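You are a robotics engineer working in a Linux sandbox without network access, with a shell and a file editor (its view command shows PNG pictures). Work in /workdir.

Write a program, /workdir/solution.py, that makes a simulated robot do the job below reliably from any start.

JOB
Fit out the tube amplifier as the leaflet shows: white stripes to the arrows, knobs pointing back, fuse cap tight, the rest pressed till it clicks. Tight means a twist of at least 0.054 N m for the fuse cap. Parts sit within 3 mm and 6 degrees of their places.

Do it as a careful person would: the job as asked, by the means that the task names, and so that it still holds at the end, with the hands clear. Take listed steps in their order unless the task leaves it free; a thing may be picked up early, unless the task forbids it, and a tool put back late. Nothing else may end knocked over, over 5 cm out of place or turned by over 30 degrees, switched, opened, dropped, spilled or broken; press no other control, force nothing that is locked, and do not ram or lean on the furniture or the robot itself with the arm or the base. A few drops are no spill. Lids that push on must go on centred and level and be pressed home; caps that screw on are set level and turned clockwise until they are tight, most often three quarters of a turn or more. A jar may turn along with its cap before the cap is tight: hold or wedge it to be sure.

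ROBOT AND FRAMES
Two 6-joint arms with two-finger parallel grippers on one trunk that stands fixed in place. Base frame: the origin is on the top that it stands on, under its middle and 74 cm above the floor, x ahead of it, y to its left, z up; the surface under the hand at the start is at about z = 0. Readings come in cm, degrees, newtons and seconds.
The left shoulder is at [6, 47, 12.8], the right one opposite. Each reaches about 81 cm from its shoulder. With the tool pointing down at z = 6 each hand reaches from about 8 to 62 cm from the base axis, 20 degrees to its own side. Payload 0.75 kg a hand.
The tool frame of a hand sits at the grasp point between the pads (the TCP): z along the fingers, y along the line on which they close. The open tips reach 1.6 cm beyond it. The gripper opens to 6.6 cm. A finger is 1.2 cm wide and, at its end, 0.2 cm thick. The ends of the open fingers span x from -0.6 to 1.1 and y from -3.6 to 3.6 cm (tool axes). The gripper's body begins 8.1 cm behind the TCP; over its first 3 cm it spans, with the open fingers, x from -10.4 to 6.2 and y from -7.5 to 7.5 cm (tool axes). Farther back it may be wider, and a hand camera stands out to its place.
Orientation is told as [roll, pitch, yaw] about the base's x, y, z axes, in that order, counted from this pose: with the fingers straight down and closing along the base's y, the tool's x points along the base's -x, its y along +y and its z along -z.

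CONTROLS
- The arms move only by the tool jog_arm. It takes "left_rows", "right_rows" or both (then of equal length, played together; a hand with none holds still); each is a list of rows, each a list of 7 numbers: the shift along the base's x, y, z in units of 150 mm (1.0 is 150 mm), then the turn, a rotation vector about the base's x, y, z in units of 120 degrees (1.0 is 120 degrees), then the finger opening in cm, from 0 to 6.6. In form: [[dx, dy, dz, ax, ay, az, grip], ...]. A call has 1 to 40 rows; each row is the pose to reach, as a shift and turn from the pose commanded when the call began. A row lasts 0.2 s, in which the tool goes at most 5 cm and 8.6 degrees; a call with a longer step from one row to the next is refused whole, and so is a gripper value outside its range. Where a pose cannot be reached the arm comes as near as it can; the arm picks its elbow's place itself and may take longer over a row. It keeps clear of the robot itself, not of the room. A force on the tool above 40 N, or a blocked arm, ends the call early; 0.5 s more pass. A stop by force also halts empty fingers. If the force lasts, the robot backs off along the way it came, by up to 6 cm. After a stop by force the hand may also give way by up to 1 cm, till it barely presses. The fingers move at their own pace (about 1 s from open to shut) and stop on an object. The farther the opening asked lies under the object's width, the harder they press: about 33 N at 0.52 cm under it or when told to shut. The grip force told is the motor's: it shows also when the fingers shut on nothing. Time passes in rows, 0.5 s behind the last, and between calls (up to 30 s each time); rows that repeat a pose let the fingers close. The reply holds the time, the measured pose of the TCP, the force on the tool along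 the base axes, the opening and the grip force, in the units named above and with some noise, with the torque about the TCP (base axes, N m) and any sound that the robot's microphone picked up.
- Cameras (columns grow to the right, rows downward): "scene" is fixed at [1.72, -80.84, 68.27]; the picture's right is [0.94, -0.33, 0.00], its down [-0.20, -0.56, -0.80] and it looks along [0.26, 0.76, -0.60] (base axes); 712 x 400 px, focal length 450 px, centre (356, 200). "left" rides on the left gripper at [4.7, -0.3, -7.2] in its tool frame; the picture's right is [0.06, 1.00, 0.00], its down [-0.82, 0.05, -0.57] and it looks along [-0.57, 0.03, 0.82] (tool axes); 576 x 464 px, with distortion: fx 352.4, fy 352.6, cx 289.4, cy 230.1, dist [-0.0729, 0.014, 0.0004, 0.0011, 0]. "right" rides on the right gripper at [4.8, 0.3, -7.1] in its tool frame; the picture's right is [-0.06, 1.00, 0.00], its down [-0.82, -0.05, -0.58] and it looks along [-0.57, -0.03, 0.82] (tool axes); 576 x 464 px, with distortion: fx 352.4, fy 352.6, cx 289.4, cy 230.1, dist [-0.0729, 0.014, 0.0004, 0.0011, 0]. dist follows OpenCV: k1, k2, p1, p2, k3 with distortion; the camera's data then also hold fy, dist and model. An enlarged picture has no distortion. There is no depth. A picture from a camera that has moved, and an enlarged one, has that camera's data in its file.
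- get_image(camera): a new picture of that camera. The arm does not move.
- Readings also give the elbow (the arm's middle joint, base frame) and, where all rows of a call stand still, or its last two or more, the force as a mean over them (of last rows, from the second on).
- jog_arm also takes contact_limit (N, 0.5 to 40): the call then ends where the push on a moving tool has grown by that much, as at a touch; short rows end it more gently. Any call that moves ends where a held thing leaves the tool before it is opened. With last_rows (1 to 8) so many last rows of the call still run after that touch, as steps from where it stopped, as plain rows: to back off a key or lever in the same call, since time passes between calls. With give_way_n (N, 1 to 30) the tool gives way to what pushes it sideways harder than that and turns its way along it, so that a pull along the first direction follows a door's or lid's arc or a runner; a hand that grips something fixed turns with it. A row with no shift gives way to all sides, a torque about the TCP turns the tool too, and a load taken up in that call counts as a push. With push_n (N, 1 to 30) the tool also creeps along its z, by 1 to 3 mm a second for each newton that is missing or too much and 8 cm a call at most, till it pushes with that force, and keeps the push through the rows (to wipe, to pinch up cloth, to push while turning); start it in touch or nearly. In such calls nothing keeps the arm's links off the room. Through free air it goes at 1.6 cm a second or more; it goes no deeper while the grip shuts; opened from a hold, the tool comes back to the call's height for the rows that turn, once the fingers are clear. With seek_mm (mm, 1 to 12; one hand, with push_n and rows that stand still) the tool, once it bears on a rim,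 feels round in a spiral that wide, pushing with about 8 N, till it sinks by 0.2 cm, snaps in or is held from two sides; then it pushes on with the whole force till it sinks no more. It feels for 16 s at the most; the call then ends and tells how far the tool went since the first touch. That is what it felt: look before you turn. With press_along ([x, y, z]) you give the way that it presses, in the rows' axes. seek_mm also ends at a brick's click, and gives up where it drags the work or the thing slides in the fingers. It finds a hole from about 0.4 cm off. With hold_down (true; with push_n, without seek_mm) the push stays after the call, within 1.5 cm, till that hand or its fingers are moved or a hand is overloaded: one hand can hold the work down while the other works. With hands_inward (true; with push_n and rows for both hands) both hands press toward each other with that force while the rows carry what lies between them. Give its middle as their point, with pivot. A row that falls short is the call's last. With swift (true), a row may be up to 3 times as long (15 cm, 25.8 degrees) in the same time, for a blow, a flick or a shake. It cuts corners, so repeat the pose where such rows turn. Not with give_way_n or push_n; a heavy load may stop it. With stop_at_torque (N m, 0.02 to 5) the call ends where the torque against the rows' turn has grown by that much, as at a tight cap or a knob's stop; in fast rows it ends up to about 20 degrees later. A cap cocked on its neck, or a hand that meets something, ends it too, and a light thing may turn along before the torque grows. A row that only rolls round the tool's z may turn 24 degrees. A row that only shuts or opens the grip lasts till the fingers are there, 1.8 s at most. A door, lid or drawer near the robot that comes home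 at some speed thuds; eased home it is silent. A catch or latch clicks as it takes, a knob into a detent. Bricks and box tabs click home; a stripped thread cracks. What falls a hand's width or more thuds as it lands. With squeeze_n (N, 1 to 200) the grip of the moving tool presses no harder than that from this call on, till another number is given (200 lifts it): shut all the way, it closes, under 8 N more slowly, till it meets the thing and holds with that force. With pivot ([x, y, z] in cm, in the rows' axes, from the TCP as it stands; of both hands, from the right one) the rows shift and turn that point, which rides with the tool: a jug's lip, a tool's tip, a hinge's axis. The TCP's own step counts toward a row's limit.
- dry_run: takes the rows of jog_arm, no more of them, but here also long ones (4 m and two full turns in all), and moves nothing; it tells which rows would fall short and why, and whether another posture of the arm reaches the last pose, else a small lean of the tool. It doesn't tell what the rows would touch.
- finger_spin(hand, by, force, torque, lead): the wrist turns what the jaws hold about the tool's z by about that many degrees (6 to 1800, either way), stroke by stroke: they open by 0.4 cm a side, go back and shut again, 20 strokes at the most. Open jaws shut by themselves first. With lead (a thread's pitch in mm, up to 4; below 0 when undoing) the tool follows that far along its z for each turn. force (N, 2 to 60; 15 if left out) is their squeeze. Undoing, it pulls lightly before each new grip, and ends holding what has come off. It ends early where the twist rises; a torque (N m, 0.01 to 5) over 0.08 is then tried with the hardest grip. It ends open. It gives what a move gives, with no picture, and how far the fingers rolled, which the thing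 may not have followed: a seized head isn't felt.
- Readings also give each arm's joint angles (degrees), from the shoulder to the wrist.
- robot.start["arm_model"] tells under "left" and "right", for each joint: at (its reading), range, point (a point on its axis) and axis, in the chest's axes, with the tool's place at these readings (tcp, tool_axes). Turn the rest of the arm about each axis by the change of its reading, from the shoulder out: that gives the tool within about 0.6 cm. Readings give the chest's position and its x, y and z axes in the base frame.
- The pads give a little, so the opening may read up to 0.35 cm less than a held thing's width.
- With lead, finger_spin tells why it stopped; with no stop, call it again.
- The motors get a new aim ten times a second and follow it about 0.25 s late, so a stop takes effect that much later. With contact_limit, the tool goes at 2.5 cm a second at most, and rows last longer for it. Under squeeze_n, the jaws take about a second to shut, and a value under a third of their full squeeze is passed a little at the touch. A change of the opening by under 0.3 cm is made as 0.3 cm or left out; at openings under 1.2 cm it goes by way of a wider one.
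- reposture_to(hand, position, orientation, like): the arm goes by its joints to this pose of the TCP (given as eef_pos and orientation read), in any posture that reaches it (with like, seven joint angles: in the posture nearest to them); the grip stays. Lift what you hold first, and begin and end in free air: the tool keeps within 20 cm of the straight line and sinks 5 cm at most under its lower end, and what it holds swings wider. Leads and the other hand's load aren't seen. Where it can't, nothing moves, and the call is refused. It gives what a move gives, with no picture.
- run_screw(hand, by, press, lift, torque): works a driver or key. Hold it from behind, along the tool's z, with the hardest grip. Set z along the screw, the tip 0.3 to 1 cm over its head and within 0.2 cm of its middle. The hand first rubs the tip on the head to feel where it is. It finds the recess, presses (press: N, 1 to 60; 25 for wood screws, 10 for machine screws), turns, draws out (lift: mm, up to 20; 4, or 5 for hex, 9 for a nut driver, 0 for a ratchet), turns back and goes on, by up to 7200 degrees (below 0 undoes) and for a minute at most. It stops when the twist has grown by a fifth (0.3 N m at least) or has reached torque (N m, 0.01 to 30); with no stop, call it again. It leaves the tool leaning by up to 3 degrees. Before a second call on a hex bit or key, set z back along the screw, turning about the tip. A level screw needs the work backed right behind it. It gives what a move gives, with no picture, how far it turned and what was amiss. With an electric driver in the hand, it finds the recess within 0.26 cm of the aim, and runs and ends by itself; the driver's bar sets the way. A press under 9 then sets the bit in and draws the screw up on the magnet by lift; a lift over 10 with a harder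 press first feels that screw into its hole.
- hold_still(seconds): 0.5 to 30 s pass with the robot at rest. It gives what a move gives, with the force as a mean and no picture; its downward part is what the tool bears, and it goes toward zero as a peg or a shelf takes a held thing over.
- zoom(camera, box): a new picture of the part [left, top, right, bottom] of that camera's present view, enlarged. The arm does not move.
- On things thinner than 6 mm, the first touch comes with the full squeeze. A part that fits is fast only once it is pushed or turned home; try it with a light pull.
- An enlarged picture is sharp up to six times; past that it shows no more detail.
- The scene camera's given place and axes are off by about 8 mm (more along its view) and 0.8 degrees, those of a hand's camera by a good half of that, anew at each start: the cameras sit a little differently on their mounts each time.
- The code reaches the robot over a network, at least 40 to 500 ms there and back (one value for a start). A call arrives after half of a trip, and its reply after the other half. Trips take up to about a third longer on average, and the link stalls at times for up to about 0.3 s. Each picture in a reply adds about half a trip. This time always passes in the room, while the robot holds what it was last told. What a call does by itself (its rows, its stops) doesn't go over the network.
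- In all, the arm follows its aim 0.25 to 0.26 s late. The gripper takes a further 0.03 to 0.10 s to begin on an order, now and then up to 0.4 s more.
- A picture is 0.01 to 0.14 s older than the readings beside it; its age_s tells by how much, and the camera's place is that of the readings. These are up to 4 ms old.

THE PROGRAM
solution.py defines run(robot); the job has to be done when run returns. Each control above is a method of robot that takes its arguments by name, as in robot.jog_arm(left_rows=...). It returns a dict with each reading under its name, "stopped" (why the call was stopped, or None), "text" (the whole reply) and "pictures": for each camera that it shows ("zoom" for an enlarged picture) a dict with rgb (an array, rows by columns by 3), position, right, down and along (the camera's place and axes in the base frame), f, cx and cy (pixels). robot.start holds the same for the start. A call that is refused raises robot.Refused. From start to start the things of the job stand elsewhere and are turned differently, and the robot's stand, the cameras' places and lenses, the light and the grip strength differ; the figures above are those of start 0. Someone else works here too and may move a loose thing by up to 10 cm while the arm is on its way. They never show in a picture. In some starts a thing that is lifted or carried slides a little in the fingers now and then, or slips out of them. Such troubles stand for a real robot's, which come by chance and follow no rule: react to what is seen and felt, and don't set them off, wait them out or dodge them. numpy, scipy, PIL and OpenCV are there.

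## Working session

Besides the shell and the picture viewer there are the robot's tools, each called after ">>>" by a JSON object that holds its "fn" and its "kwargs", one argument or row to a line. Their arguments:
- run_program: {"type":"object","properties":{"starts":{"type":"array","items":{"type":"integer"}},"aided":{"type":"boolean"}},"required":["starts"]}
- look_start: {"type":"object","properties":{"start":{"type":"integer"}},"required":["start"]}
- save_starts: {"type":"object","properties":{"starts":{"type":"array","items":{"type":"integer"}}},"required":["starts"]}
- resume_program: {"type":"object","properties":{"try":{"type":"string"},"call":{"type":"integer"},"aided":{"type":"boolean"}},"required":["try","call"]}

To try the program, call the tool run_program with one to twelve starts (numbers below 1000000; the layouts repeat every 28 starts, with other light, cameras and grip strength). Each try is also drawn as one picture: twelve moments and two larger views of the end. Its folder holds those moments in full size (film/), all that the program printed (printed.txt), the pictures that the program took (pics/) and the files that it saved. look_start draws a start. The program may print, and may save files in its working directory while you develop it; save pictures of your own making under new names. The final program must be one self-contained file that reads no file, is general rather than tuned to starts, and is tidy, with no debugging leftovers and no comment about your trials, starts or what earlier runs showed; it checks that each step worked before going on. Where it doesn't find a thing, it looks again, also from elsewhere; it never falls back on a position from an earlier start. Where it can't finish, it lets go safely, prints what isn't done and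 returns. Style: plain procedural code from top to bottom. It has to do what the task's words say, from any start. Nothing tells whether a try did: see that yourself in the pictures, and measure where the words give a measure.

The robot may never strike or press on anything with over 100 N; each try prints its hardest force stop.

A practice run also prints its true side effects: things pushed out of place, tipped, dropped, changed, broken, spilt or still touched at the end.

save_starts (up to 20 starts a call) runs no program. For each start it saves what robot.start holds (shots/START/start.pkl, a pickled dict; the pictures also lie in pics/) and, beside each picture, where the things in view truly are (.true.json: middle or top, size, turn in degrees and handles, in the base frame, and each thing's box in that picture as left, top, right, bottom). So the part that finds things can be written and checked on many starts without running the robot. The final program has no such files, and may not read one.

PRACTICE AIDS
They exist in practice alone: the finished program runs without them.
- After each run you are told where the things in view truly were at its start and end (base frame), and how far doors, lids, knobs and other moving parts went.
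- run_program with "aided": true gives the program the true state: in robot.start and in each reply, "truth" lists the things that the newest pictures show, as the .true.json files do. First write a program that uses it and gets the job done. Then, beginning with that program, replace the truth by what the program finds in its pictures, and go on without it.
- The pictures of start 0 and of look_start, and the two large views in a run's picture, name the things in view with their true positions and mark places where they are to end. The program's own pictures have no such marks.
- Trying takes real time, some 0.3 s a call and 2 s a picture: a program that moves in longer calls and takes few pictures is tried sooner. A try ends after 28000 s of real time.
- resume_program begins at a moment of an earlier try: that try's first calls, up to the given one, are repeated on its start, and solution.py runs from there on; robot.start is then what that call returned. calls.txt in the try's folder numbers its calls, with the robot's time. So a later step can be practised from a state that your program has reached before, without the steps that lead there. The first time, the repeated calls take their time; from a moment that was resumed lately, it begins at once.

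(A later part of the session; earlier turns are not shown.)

>>> {"fn": "resume_program", "kwargs": {
  "try": "025_start0",
  "call": 189,
  "aided": true
}}

```text
start 0: the program ran to its end; ended at 630 s after 100 calls; force stops 0; side effects: none; picture: runs/028_start0/film.png
truly, at the start (base frame, cm): amplifier chassis middle [26.2, -7.9, 5.9], turned -90.0 degrees; filter capacitor middle [3.2, 14.8, 1.8], turned 171.0 degrees; brown-based rectifier tube middle [29.6, 37.3, 2.1], turned -75.0 degrees; black-based power tube middle [44.5, 12.7, 1.6], turned 1.0 degrees; black-based power tube middle [43.8, -3.6, 1.6], turned -173.0 degrees; small preamp tube middle [23.8, 42.3, 1.0], turned 7.0 degrees; small preamp tube middle [42.8, 29.4, 1.0], turned 47.0 degrees; tube shield middle [27.4, -33.0, 1.4], turned 84.0 degrees; tube shield middle [37.3, -44.6, 1.4], turned -74.0 degrees; fuse cap middle [18.7, -37.1, 1.4], turned 50.0 degrees; pilot lamp jewel middle [4.3, -12.3, 0.9], turned 55.0 degrees; pointer knob middle [41.9, -19.4, 1.0], turned 128.0 degrees; pointer knob middle [17.4, -30.4, 1.0], turned -108.0 degrees; drilled tube block middle [29.0, 24.5, 1.0], turned -90.0 degrees; amplifier leaflet middle [59.9, -2.6, 13.3], turned -89.0 degrees
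truly, at the end (base frame, cm): amplifier chassis middle [26.2, -7.9, 5.9], turned -90.0 degrees; glass fuse middle [19.0, -9.6, 6.8], turned 119.0 degrees; filter capacitor middle [3.2, 14.8, 1.8], turned 171.0 degrees; brown-based rectifier tube middle [29.6, 37.3, 2.1], turned -75.0 degrees; black-based power tube middle [44.5, 12.7, 1.6], turned 1.0 degrees; small preamp tube middle [23.8, 42.3, 1.0], turned 7.0 degrees; tube shield middle [27.4, -33.0, 1.4], turned 84.0 degrees; tube shield middle [26.0, 4.9, 8.2], turned -149.0 degrees; fuse cap middle [18.7, -37.1, 1.4], turned 50.0 degrees; pilot lamp jewel middle [4.3, -12.3, 0.9], turned 55.0 degrees; pointer knob middle [17.4, -30.4, 1.0], turned -108.0 degrees; amplifier leaflet middle [59.9, -2.6, 13.3], turned -89.0 degrees; drilled tube block middle [29.0, 24.5, 1.0], turned -90.0 degrees
checkpoint job6 call 189
== 6 shield
  rest fit 0.65 [-0.17  0.02  0.04] t90 y-74
  pick right 3.6/-45/0 2.6
  relook shield 0.69 [ 0.12  0.05 -0.01]
  width 2.77 2.8
  held (0.72, None) [-1.11  0.67 -1.1  -0.03 -0.12 -0.96] [ 0.05 -0.06  0.11] t1 y-165
checkpoint hover6 call 216
   5.90:-1(0.12) 5.88:-0 5.91:0 5.68:0 5.47:1(0.18) 5.12:1
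  [48 jog_arm] None heard: snap
   5.12:1 4.20:2 3.32:1(0.11) 2.51:2(0.10) 1.47:2 0.78:2 0.61:5(0.13) 0.07:3 0.03:12(0.13) 0.02:14(0.11) -0.00:16 -0.02:21 -0.10:21(0.23)
  end [ 0.1  0.1 -0.1] t0 y-149
checkpoint job8 call 251
== 8 fuse
  rest fit 0.78 [0.25 0.09 0.06] t0 y-90
  pick left 2.8/30/15 2.7
  relook fuse 0.75 [-0.01  0.12  0.01]
  width 0.49 0.6123077964495439
  held (0.74, None) [-0.68 -0.83 -0.53  0.17  0.02  0.14] [-0.11  0.05 -0.05] t1 y44
checkpoint hover8 call 274
  [86 jog_arm] None left hand out of reach, approached as far as the arm can: row 7 (row 7: the arm is stretched; short by 0.2 cm and 4.0 degrees)
   0.86:1(9.53)
   0.86:1 0.54:2 0.55:4 0.56:4(0.16) 0.55:8(0.16)
  end [-0.3  9.6  0.5] t1 y119
  [100 jog_arm] stopped in row 24 (left hand): the arm was blocked; the commanded pose is now the measured one 
SETBACK the left arm was stopped: stopped in row 24 (left hand): the arm was blocked; the commanded pose is now the measured one
calls 101 cpu 13
```

```bash
cd /workdir && ls && ls src dev && wc -l src/*.py && cat dev/build.sh
```

```text
backup
dev
pics
runs
shots
solution.py
src
start0
view
dev:
build.sh
closeups.pkl
data.py
dl.py
e1.py
e2.py
e3.py
e4.py
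e5.py
e6.py
e7.py
e8.py
e9.py
fake.py
fit.pkl
fit2.pkl
kin.py
lay.py
lib.py
mont.py
mt.py
res.pkl
sfm.pkl
sfm.py
sfm2.pkl
sfm3.pkl
t1.py
t10.py
t11.py
t12.py
t13.py
t14.py
t15.py
t16.py
t17.py
t18.py
t19.py
t2.py
t20.py
t21.py
t22.py
t23.py
t24.py
t25.py
t26.py
t27.py
t28.py
t29.py
t3.py
t30.py
t31.py
t32.py
t33.py
t34.py
t35.py
t4.py
t5.py
t6.py
t7.py
t8.py
t9.py
viz.py
wrap.py
x2.py
xlib.py

src:
01_geometry.py
02_space.py
03_motion.py
04_pictures.py
05_chassis.py
06_parts.py
07_finding.py
08_fitting.py
09_setup.py
10_looking.py
11_planning.py
12_handling.py
13_seating.py
  177 src/01_geometry.py
  130 src/02_space.py
  173 src/03_motion.py
  101 src/04_pictures.py
  218 src/05_chassis.py
  112 src/06_parts.py
  176 src/07_finding.py
  150 src/08_fitting.py
  100 src/09_setup.py
  141 src/10_looking.py
  132 src/11_planning.py
  111 src/12_handling.py
   64 src/13_seating.py
 1785 total
#!/bin/bash
# build.sh [experiment.py|-]  (no argument: the final program)
cd /workdir
cat src/*.py > dev/lib.py
if [ -z "$1" ]; then cp dev/lib.py solution.py; elif [ "$1" = "-" ]; then cat dev/lib.py dev/wrap.py > solution.py; else cat dev/lib.py "$1" dev/wrap.py > solution.py; fi
python3 -c "import ast;ast.parse(open('solution.py').read())" && wc -l solution.py
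```

```bash
cd /workdir && cat src/01_geometry.py src/02_space.py
```

```text
"""Fit out the tube amplifier with two arms and their hand cameras.

The arms are first calibrated on the lettering of the chassis and the table is surveyed. Each part is
then found, picked up, passed to the other hand where reach or grasp ask for it, measured in the
fingers, pressed or screwed home and checked. Lengths are in cm, angles in radians, poses 4x4 matrices.
"""
import itertools

import cv2
import numpy as np
from scipy.sparse.csgraph import dijkstra
from scipy.spatial.transform import Rotation

DEG = np.pi / 180
X, Y, Z = 0, 1, 2
HANDS = ('left', 'right')
OTHER = {'left': 'right', 'right': 'left'}
RANDOM = np.random.default_rng(1)
cv2.setNumThreads(1)

world = {}  # all that is known about the robot and the table; filled in by begin()


class Setback(Exception):
    """A step did not work out; the message tells what was seen or felt."""


# ---------------------------------------------------------------- poses

def turn(axis, angle):
    """Rotation about a coordinate axis; an array of angles gives an array of poses."""
    angle = np.asarray(angle, float)
    pose = np.zeros(angle.shape + (4, 4)) + np.eye(4)
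    i, j = (axis + 1) % 3, (axis + 2) % 3
    pose[..., i, i] = pose[..., j, j] = np.cos(angle)
    pose[..., j, i] = np.sin(angle)
    pose[..., i, j] = -np.sin(angle)
    return pose


def shift(x, y, z):
    offset = np.stack(np.broadcast_arrays(x, y, z), -1)
    pose = np.zeros(offset.shape[:-1] + (4, 4)) + np.eye(4)
    pose[..., :3, 3] = offset
    return pose


def frame(rotation, origin):
    pose = np.zeros(np.shape(rotation)[:-2] + (4, 4)) + np.eye(4)
    pose[..., :3, :3] = rotation
    pose[..., :3, 3] = origin
    return pose


def inverse(pose):
    back = np.swapaxes(pose[..., :3, :3], -1, -2)
    return frame(back, -(back @ pose[..., :3, 3:])[..., 0])


def nudge(step):
    """Pose from six numbers: a rotation vector and a shift."""
    step = np.asarray(step, float)
    return frame(Rotation.from_rotvec(step[..., :3]).as_matrix(), step[..., 3:])


def rotation_vector(pose):
    return Rotation.from_matrix(pose[..., :3, :3]).as_rotvec()


def difference(a, b):
    """Rotation vector and shift, in base axes, that lead from pose a to pose b."""
    return np.concatenate([rotation_vector(b @ inverse(a)), b[..., :3, 3] - a[..., :3, 3]], -1)


def apply(pose, points):
    """Points (n, 3) carried by one pose or by each of an array of poses."""
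    points = np.asarray(points, float)
    if points.ndim == 1:
        return pose[..., :3, :3] @ points + pose[..., :3, 3]
    return points @ np.swapaxes(pose[..., :3, :3], -1, -2) + pose[..., None, :3, 3]


def length(vectors):
    return np.sqrt(np.square(vectors).sum(-1))


def unit(vectors):
    return vectors / np.maximum(length(vectors), 1e-9)[..., None]


def wrap(angle):
    return (angle + np.pi) % (2 * np.pi) - np.pi


def heading(vector):
    return np.arctan2(vector[..., Y], vector[..., X])


def angle_between(a, b):
    return np.arccos(np.clip((unit(a) * unit(b)).sum(-1), -1, 1))


def grid(*values):
    """All combinations of the values, as one flat array for each."""
    return [a.ravel() for a in np.meshgrid(*values, indexing='ij')]


def solve(residuals, size, rounds=6, outlier=2.0, start=None):
    """Robust Gauss-Newton fit of parameters with a unit normal prior; gives them and their covariance."""
    values = np.zeros(size) if start is None else start
    for _ in range(rounds):
        now = residuals(values)
        slope = np.array([residuals(values + 1e-3 * e) - now for e in np.eye(size)]).T / 1e-3
        weight = 1 / (1 + (now / outlier) ** 2)
        normal = slope.T @ (slope * weight[:, None]) + np.eye(size)
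        values = values - np.linalg.solve(normal, slope.T @ (weight * now) + values)
    return values, np.linalg.inv(normal)


# ---------------------------------------------------------------- kinematics

UPPER_ARM, ELBOW_STEP, FOREARM, HAND_LENGTH = 30.0, 5.955, 30.0, 19.97
SHOULDER = {'left': np.array([6, 47, 12.8]), 'right': np.array([6, -47, 12.8])}
JOINT_SIGN = {'left': np.array([-1, 1, 1, -1, 1, -1]), 'right': np.ones(6)}
JOINT_LOW = np.array([-150, -98, 16, -168, 12, -168]) * DEG
JOINT_HIGH = np.array([150, 66, 170, 168, 120, 168]) * DEG
JOINT_PLAY = np.array([0.22, 0.5, 0.45, 0.15, 0.13, 0.3]) * DEG
JOINT_STIFFNESS = np.array([75, 230, 190, 40, 75, 22])  # N m per radian
FINGERS_DOWN = turn(Y, np.pi)


def links(hand, q):
    """Poses of upper arm, forearm and tool as the motors would tell them."""
    upper = shift(*SHOULDER[hand]) @ turn(Z, q[..., 0]) @ turn(Y, q[..., 1])
    fore = upper @ shift(ELBOW_STEP, 0, UPPER_ARM) @ turn(Y, q[..., 2])
    wrist = fore @ shift(0, 0, FOREARM) @ turn(Z, q[..., 3]) @ turn(Y, q[..., 4]) @ turn(Z, q[..., 5])
    return upper, fore, wrist @ shift(0, 0, HAND_LENGTH)


def true_links(hand, q):
    arm = world[hand]
    upper, fore, tool = (arm['base'] @ link for link in links(hand, q + arm['offset']))
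    return upper, fore, tool @ arm['fingers']


def tool_pose(hand, q=None):
    """Where the tool truly is at these joint readings, or now."""
    return true_links(hand, world[hand]['q'] if q is None else q)[2]


def joints_for(hand, pose):
    """Joint readings that bring the tool truly to the pose, and whether they are within reach."""
    pose = inverse(world[hand]['base']) @ pose @ inverse(world[hand]['fingers'])
    wrist = pose[..., :3, 3] - HAND_LENGTH * pose[..., :3, 2] - SHOULDER[hand]
    upper, lean = np.hypot(UPPER_ARM, ELBOW_STEP), np.arctan2(ELBOW_STEP, UPPER_ARM)
    cosine = (length(wrist) ** 2 - upper ** 2 - FOREARM ** 2) / (2 * upper * FOREARM)
    bend = np.arccos(np.clip(cosine, -1, 1))
    waist = heading(wrist)
    shoulder = (np.arctan2(length(wrist[..., :2]), wrist[..., Z]) - lean
                - np.arctan2(FOREARM * np.sin(bend), upper + FOREARM * np.cos(bend)))
    rest = turn(Y, -shoulder - bend - lean) @ turn(Z, -waist) @ pose
    q = np.stack([waist, shoulder, bend + lean, heading(rest[..., :3, 2]), np.arccos(np.clip(rest[..., 2, 2], -1, 1)),
                  np.arctan2(rest[..., 2, 1], -rest[..., 2, 0])], -1) - world[hand]['offset']
    return q, (joint_margin(q) > 0) & (cosine < np.cos(12 * DEG))


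def joint_margin(q):
    return np.minimum(q - JOINT_LOW, JOINT_HIGH - q).min(-1)


def refine_joints(hand, q, told, precision):
    """Sharpen coarse joint readings with the finer tool pose that is told beside them."""
    def residuals(step):
        return difference(links(hand, q + step * 0.3 * DEG)[2], told) / np.repeat(precision, 3)
    return q + solve(residuals, 6, rounds=2, outlier=1e6)[0] * 0.3 * DEG


# ---------------------------------------------------------------- room to move

OPEN = 6.6
FINGER_TIP = 1.6
BODY_BALLS = np.array([(0, y, -9.5, 1.9) for y in range(-6, 7, 2)] + [
    (5, 0, -8.4, 1.3), (3, 0, -9.2, 1.3), (-8.8, -0.8, -11.3, 2.9), (-8.8, 0.8, -11.3, 2.9), (-5, 0, -12.5, 2),
    (0, 0, -12.5, 3.3), (0, 0, -16.5, 3)], float)
UPPER_BALLS = np.array([(0, 0, z, 4) for z in (5, 11, 17, 23, 29)], float)
FORE_BALLS = np.array([(0, 0, z, radius) for z, radius in ((30, 4.2), (26, 4), (22, 3.7), (17, 3.7), (12, 4), (6, 5), (0, 5.5))])
ARM_BALL_COUNT = len(FORE_BALLS) + len(UPPER_BALLS)
TABLE_LEFT, TABLE_BACK = 59, 72  # walls may stand right behind these edges


def finger_balls(opening, dense=False):
    """Both fingers as balls (x, y, z, radius) in the tool frame."""
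    height = np.array([0.15, 0.55, 1.1, 1.8, 2.7, 3.9, 5.3, 6.8, 8.4])
    radius = np.array([0.15, 0.22, 0.32, 0.45, 0.6, 0.78, 0.95, 0.95, 0.9])
    if dense:
        height, radius = (np.interp(np.arange(0, 8.1, 0.25), np.arange(9), values) for values in (height, radius))
    across = np.minimum(0.65 + 0.3 * height, 2.75) - radius
    rails = np.linspace(-1, 1, 5 if dense else 3)
    return np.vstack([np.c_[0.1 + rail * across, side * (opening / 2 + 0.08 * height + radius), FINGER_TIP - height, radius]
                      [:4 if rail == 0 and not dense else None] for side in (-1, 1) for rail in rails])


def gripper_balls(opening):
    return np.vstack([finger_balls(opening), BODY_BALLS])


def carry(pose, balls):
    """Balls carried by one pose or by each of an array of poses."""
    centres = apply(pose, balls[:, :3])
    return np.concatenate([centres, np.broadcast_to(balls[:, 3:], centres.shape[:-1] + (1,))], -1)


def arm_balls(hand, q=None, opening=None, load=None):
    """An arm as balls in the base frame, the gripper's (and its load's) first."""
    upper, fore, tool = true_links(hand, world[hand]['q'] if q is None else q)
    front = gripper_balls(world[hand]['width'] if opening is None else opening)
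    front = front if load is None else np.vstack([front, load])
    return np.concatenate([carry(tool, front), carry(fore, FORE_BALLS), carry(upper, UPPER_BALLS)], -2)


def box(pose, half):
    return {'pose': pose, 'into': inverse(pose), 'half': np.array(half, float), 'round': False}


def cylinder(pose, radius, low, high):
    return dict(box(pose @ shift(0, 0, (low + high) / 2), (radius, radius, (high - low) / 2)), round=True)


def distance_to(solid, points):
    """Signed distance of points from a box or cylinder."""
    local = np.abs(points @ solid['into'][:3, :3].T + solid['into'][:3, 3])
    if solid['round']:
        local[..., X] = np.hypot(local[..., X], local[..., Y])
        local[..., Y] = -1e3
    local -= solid['half']
    x, y, z = local[..., X], local[..., Y], local[..., Z]
    outside = np.sqrt(np.maximum(x, 0) ** 2 + np.maximum(y, 0) ** 2 + np.maximum(z, 0) ** 2)
    return outside + np.minimum(np.maximum(np.maximum(x, y), z), 0)


def gap_to_solids(balls, solids, enough=4.0):
    """Least distance of each set of balls from the solids; more than `enough` is not told apart."""
    gap = np.full(balls.shape[:-1], enough)
    centres, radius = balls[..., :3].reshape(-1, 3), balls[..., 3].ravel()
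    lowest = centres[:, Z] - radius - enough
    for solid in solids:
        extent = np.abs(solid['pose'][:3, :3]) @ solid['half']
        near = np.flatnonzero(lowest < solid['pose'][Z, 3] + extent[Z])
        for axis in (X, Y):
            near = near[np.abs(centres[near, axis] - solid['pose'][axis, 3]) < extent[axis] + radius[near] + enough]
        gap.flat[near] = np.minimum(gap.flat[near], distance_to(solid, centres[near]) - radius[near])
    return gap.min(-1)


def gap_at(points, solids):
    return gap_to_solids(np.concatenate([points, 0 * points[..., :1]], -1)[..., None, :], solids)


def gap_between(a, b):
    """Least distance between sets of balls; leading dimensions broadcast."""
    a, b = a.astype(np.float32), b.astype(np.float32)
    square = (np.square(a[..., :3]).sum(-1)[..., None] + np.square(b[..., :3]).sum(-1)[..., None, :]
              - 2 * a[..., :3] @ np.swapaxes(b[..., :3], -1, -2))
    return (np.sqrt(np.maximum(square, 0)) - a[..., 3, None] - b[..., None, :, 3]).min((-1, -2))


def robot_stand():
    """The arms' pedestals and the post between them."""
    solids = [cylinder(np.eye(4), 5.2, 0, 5.5), cylinder(np.eye(4), 4.2, 0, 13), cylinder(shift(-12, 0, 0), 9, 54, 76),
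              cylinder(shift(0.5, 0, 11) @ turn(Y, -21 * DEG), 3.5, 0, 55)]
    for x, y, _ in SHOULDER.values():
        solids += [cylinder(shift(x, y, 0), 11, 0, 1), cylinder(shift(x, y, 0), 6.5, 0, 17)]
    return solids


def surroundings(without=()):
    """Everything on the table as boxes and cylinders, leaving out the given parts."""
    solids = robot_stand() + world['fixtures']
    for part in world['parts']:
        if part['holder'] is None and not any(part is other for other in without):
            solids += part_solids(part['kind'], part['pose'])
    return solids


def load_of(hand):
    """The held part as balls in the tool frame, if there is one."""
    for part in world['parts']:
        if part['holder'] == hand:
            return carry(part['in_tool'], part_balls(part['kind']))
    return None


def clearance(hand, q, solids, opening=None, load=None, other=True):
    """Least distance of an arm from the solids, the table, itself and the other arm, for each row of q."""
    gaps = []
    for some in np.array_split(q.reshape(-1, 6), q.size // 1200 + 1):
        balls = arm_balls(hand, some, opening, load)
        front, _, behind = np.split(balls, [-ARM_BALL_COUNT, 2 - ARM_BALL_COUNT], axis=1)
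        walls = np.minimum(np.minimum(TABLE_BACK - balls[..., X], TABLE_LEFT - balls[..., Y]), balls[..., Z])
        gap = np.minimum(gap_to_solids(balls[:, :-len(UPPER_BALLS)], solids), (walls - balls[..., 3]).min(-1))
        gap = np.minimum(gap, gap_between(front, behind))
        if other:
            gap = np.minimum(gap, gap_between(balls, arm_balls(OTHER[hand], load=load_of(OTHER[hand]))))
        gaps.append(gap)
    return np.concatenate(gaps).reshape(q.shape[:-1])
```

```bash
cd /workdir && cat src/03_motion.py src/04_pictures.py
```

```text
# ---------------------------------------------------------------- motion

REST = np.array([0, -40, 110, 0, 100, 0]) * DEG
REST_ROWS = 4  # rows that the joints need to creep to their aim


def take_readings(reply):
    """Note where the arms are."""
    for hand in HANDS:
        arm = world[hand]
        q = np.array(reply[hand + '_joint angles'])[[0, 1, 3, 4, 5, 6]] * DEG * JOINT_SIGN[hand]
        told = frame(Rotation.from_euler('xyz', reply[hand + '_orientation'], degrees=True).as_matrix()
                     @ FINGERS_DOWN[:3, :3], reply[hand + '_eef_pos'])
        arm['q'] = refine_joints(hand, q, told, (0.05 * DEG, 0.01))
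        arm['width'] = reply[hand + '_width']
        arm['force'] = np.array(reply[hand + '_force'])
    return reply


def command_for(hand, q, lead):
    """The pose to command so that the soft joints, sagging under the arm's weight, come to rest at q."""
    fore = q[..., 1] + q[..., 2]
    hand_reach = np.sin(fore) * np.cos(q[..., 4]) + np.cos(fore) * np.sin(q[..., 4]) * np.cos(q[..., 3])
    elbow = 0.55 * np.sin(fore) + 0.11 * hand_reach
    sag = np.zeros(q.shape)
    sag[..., 1], sag[..., 2] = elbow + np.sin(q[..., 1] + 0.2), elbow
    return links(hand, q + lead - sag * DEG)[2]


def jog(hand, path, strain=None, **options):
    """Command a list of joint positions, each joint leading by its play in the way that it goes.

    `strain` is how far beyond that the joints are commanded in order to push on something.
    """
    arm = world[hand]
    leads = [arm['lead']]
    for step in np.diff([arm['q']] + list(path), axis=0):
        leads.append(np.clip(leads[-1] + 8 * step, -JOINT_PLAY, JOINT_PLAY))
    ramp = np.minimum(np.arange(1, len(path) + 1) / max(len(path) - 2, 1), 1)[:, None]
    beyond = leads[1:] + arm['strain'] + ramp * ((0 if strain is None else strain) - arm['strain'])
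    steps = difference(command_for(hand, arm['q'], arm['lead'] + arm['strain']), command_for(hand, np.array(path), beyond))
    rows = np.c_[steps[:, 3:] / 15, steps[:, :3] / (120 * DEG), np.full(len(steps), arm['grip'])]
    reply = take_readings(world['robot'].jog_arm(**{hand + '_rows': rows.tolist()}, **options))
    arm['lead'] = np.clip(path[-1] + leads[-1] - arm['q'], -JOINT_PLAY, JOINT_PLAY) * (not reply['stopped'])
    arm['strain'] = (path[-1] + beyond[-1] - arm['q'] - arm['lead']) * (strain is not None and not reply['stopped'])
    return reply


def strain_for(hand, point, force):
    """How far the soft joints have to be commanded beyond where they are to bear on a point with a force."""
    q, riding = world[hand]['q'], apply(inverse(tool_pose(hand)), point)
    levers = (apply(tool_pose(hand, q + 1e-4 * np.eye(6)), riding) - point) / 1e-4
    return levers @ force / 100 / JOINT_STIFFNESS


def in_steps(hand, start, goal, stride):
    """Joint positions on the straight way from start (left out) to goal, at most a stride of the tool apart."""
    fine = start + (goal - start) * np.linspace(0, 1, 21)[:, None]
    tools = links(hand, fine)[2]
    steps = difference(tools[:-1], tools[1:])
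    count = int(20 * max(length(steps[:, 3:]).max() / stride, length(steps[:, :3]).max() / (6.5 * DEG))) + 1
    return start + (goal - start) * np.linspace(0, 1, count + 1)[1:, None]


def follow(hand, corners, stride=3.5):
    """Go through the joint positions in straight lines; a stop on the way is a setback."""
    for corner in corners:
        for _ in range(8):
            path = in_steps(hand, world[hand]['q'], corner, stride)
            reply = jog(hand, list(path[:24]) + [path[:24][-1]] * REST_ROWS)
            if reply['stopped']:
                raise Setback(f"the {hand} arm was stopped: {reply['stopped']}")
            if len(path) <= 24:
                break
        off = difference(tool_pose(hand), tool_pose(hand, corner))
        if length(off[:3]) > 8 * DEG or length(off[3:]) > 3.5:
            raise Setback(f'the {hand} arm fell short of its aim')


def way_is_clear(hand, start, goal, solids, margin):
    path, load = in_steps(hand, start, goal, 1.2), load_of(hand)
    return all(clearance(hand, some, solids, load=load).min() > margin for some in (path[len(path) // 12::6], path))


def find_way(hand, start, goal, margin=1.5):
    """Corners of a free way between two joint positions, through a roadmap whose edges are tried when needed."""
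    solids, load, ends = surroundings(), load_of(hand), np.array([start, goal])
    margins = np.minimum(margin, 0.8 * clearance(hand, ends, solids, load=load) - 0.02)
    if way_is_clear(hand, start, goal, solids, margin):
        return [goal]
    tools = tool_pose(hand, ends)[:, None]
    steps = np.array([2, 5, 10, 16])
    escapes = np.concatenate([shift(0, 0, steps) @ tools, tools @ shift(0, 0, -steps)], 1).reshape(-1, 4, 4)
    escapes, ok = joints_for(hand, escapes)
    share, spread = RANDOM.uniform(0, 1, (300, 1)).round(1), RANDOM.uniform(5, 40, (300, 1)) * DEG
    scatter = start + share * (goal - start) + spread * RANDOM.normal([0, -0.4, -0.2, 0, 0, 0], 0.7, (300, 6))
    nodes = np.vstack([escapes[ok], np.clip(scatter, JOINT_LOW, JOINT_HIGH)])
    nodes = np.vstack([ends, nodes[clearance(hand, nodes, solids, load=load) > margin + 0.2]])
    margins = np.r_[margins, np.full(len(nodes) - 2, margin)]
    cost = length((nodes[:, None] - nodes) * [2, 2, 1.5, 0.7, 0.7, 0.5]) ** 1.4 + 0.15
    tried = np.zeros(cost.shape, bool)
    for _ in range(150):
        before, route = dijkstra(cost, indices=1, return_predecessors=True)[1], [0]
        while route[-1] > -1 and route[-1] != 1:
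            route.append(before[route[-1]])
        if route[-1] != 1:
            break
        for a, b in zip(route, route[1:]):
            if not tried[a, b] and not way_is_clear(hand, nodes[a], nodes[b], solids, min(margins[a], margins[b])):
                cost[a, b] = cost[b, a] = np.inf
                break
            tried[a, b] = True
        else:
            return shortened(hand, list(nodes[route]), solids, margin)
    return None


def shortened(hand, corners, solids, margin):
    """The corners after the first, without those that can be cut."""
    kept = corners[:1]
    for corner, after in zip(corners[1:], corners[2:]):
        if not way_is_clear(hand, kept[-1], after, solids, margin):
            kept.append(corner)
    return kept[1:] + corners[-1:]


def travel(hand, goal):
    """Go to a joint position round whatever is in the way; the other arm makes room if it has to."""
    way = find_way(hand, world[hand]['q'], goal)
    if way is None and np.abs(world[OTHER[hand]]['q'] - REST).max() > 5 * DEG and goal is not REST:
        travel(OTHER[hand], REST)
        way = find_way(hand, world[hand]['q'], goal)
    if way is None:
        raise Setback(f'there is no free way for the {hand} arm')
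    follow(hand, way)


def line_to(hand, goal, stride):
    """Joint positions that lead the tool in a straight line from where it is to a pose."""
    start = tool_pose(hand)
    step = difference(start, goal)
    count = int(max(length(step[3:]) / stride, length(step[:3]) / (5 * DEG))) + 1
    share = np.linspace(0, 1, count + 1)[1:, None]
    poses = frame(nudge(step * share)[:, :3, :3] @ start[:3, :3], start[:3, 3] + step[3:] * share)
    path = joints_for(hand, poses)[0]
    if np.abs(np.diff(np.vstack([world[hand]['q'], path]), axis=0)).max() > 35 * DEG:
        raise Setback(f'the {hand} arm cannot go straight there')
    return list(path)


def glide(hand, goal, stride=1.5, **options):
    """Move the tool in a straight line."""
    path = line_to(hand, goal, stride)
    return jog(hand, path + path[-1:] * REST_ROWS, **options)


def settle(hand, goal, within=0.06, point=(0, 0, 0), tries=6):
    """Correct the tool's pose until a point that rides with it is where it should be; gives what is left."""
    for remaining in range(tries, -1, -1):
        now = tool_pose(hand)
        off = max(length(apply(goal, point) - apply(now, point)), 5 * length(difference(now, goal)[:3]))
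        if off < within or remaining == 0:
            return off
        glide(hand, goal)


def set_fingers(hand, opening, **options):
    """Open or shut the fingers and wait for them; gives the width that they reach."""
    world[hand]['grip'] = float(np.clip(opening, 0, OPEN))
    jog(hand, [world[hand]['q']] * 3, **options)
    return world[hand]['width']


# ---------------------------------------------------------------- pictures

def told_camera_pose(picture):
    axes = np.array([picture['right'], picture['down'], picture['along']]).T
    return frame(Rotation.from_matrix(axes).as_matrix(), picture['position'])


def camera_pose(hand, q):
    return tool_pose(hand, q) @ world[hand]['mount']


def project(picture, points, pose=None):
    """Pixels at which points in the base frame appear."""
    pose = picture['pose'] if pose is None else pose
    local = (np.asarray(points) - pose[:3, 3]) @ pose[:3, :3]
    depth = np.maximum(local[..., Z], 0.01)
    x, y = local[..., X] / depth, local[..., Y] / depth
    if 'dist' in picture:
        k1, k2, p1, p2, _ = picture['dist']
        square = np.minimum(x * x + y * y, 3)
        radial = 1 + k1 * square + k2 * square ** 2
        x, y = (x * radial + 2 * p1 * x * y + p2 * (square + 2 * x * x),
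                y * radial + 2 * p2 * x * y + p1 * (square + 2 * y * y))
    return np.stack([picture['cx'] + picture['f'] * x, picture['cy'] + picture.get('fy', picture['f']) * y], -1)


def inside(picture, pixels, border=1):
    height, width = picture['rgb'].shape[:2]
    return ((pixels[..., 0] >= border) & (pixels[..., 0] < width - 1 - border)
            & (pixels[..., 1] >= border) & (pixels[..., 1] < height - 1 - border))


def sample(image, pixels):
    """Image values at an array of pixel positions."""
    flat = np.clip(pixels, -9, 9999).reshape(-1, 2).astype(np.float32)
    padded = np.resize(flat, (len(flat) // 1024 + 1, 1024, 2))
    values = cv2.remap(image, padded, None, cv2.INTER_LINEAR, borderMode=cv2.BORDER_REPLICATE)
    return values.reshape((-1,) + image.shape[2:])[:len(flat)].reshape(pixels.shape[:-1] + image.shape[2:])


def take_picture(hand, around=None, radius=None):
    """A picture from a hand's camera, enlarged about a ball of the given centre and radius if there is one."""
    arm = world[hand]
    if around is None:
        picture = world['robot'].get_image(camera=hand)['pictures'][hand]
    else:
        pose = camera_pose(hand, arm['q'])
        size = np.array(arm['lens']['rgb'].shape[1::-1])
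        half = np.clip(arm['lens']['f'] * radius / length(around - pose[:3, 3]) / size[1], 1 / 12, 1 / 2) * size
        middle = np.clip(project(arm['lens'], around, pose), half, size - half)
        corners = np.r_[middle - half, middle + half].round().astype(int).tolist()
        picture = world['robot'].zoom(camera=hand, box=corners)['pictures']['zoom']
    told = told_camera_pose(picture) @ inverse(arm['told_mount'])
    arm['q'] = refine_joints(hand, arm['q'], told, (0.01 * DEG, 0.01))
    return dict(picture, hand=hand, q=arm['q'], pose=camera_pose(hand, arm['q']),
                stance={h: (world[h]['q'], world[h]['width']) for h in HANDS})


def cameras_looking(target, distance, slant, azimuth, roll):
    """Camera poses that have the target a little above the picture's middle, clear of the fingers."""
    return (shift(*target) @ turn(Z, azimuth) @ turn(Y, slant) @ shift(0, 0, distance) @ turn(Y, np.pi)
            @ turn(Z, roll) @ turn(X, -8 * DEG))


def viewpoints(hand, cameras, margin=2.0, other=True):
    """Those of the camera poses that the hand can take: their indices and joint positions."""
    q, ok = joints_for(hand, cameras @ inverse(world[hand]['mount']))
    index = np.flatnonzero(ok)
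    index = index[clearance(hand, q[index], surroundings(), OPEN, load_of(hand), other) > margin]
    return index, q[index]


def outline_mask(picture, balls, grow=0.0):
    """Pixels covered by the convex hull of some balls; those beside or behind the camera are left out."""
    pose = picture['pose']
    mask = np.zeros(picture['rgb'].shape[:2], np.uint8)
    angles = np.arange(0, 360, 30) * DEG
    sight = unit(balls[:, :3] - pose[:3, 3])
    across = unit(np.cross(sight, pose[:3, Y]))
    rims = balls[:, None, :3] + (balls[:, 3] + grow)[:, None, None] * (
        np.cos(angles)[:, None] * across[:, None] + np.sin(angles)[:, None] * np.cross(sight, across)[:, None])
    rims = rims[unit(rims - pose[:3, 3]) @ pose[:3, Z] > 0.3]
    if len(rims) > 2:
        cv2.fillConvexPoly(mask, cv2.convexHull(project(picture, rims).round().astype(np.int32)), 1)
    return mask > 0


def robot_mask(picture, grow=0.15):
    """Pixels in which the robot's fingers and arms hide the scene."""
    if 'robot' not in picture:
        picture['robot'] = np.zeros(picture['rgb'].shape[:2], bool)
        for hand, (q, width) in picture['stance'].items():
            fingers = np.split(carry(tool_pose(hand, q), finger_balls(width)), 2)
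            for finger in fingers:
                picture['robot'] |= outline_mask(picture, finger, grow)
            others = arm_balls(hand, q, width)[2 * len(fingers[0]):]
            for ball in others[len(BODY_BALLS) if hand == picture['hand'] else 0:]:
                picture['robot'] |= outline_mask(picture, ball[None], 1.0)
    return picture['robot']
```

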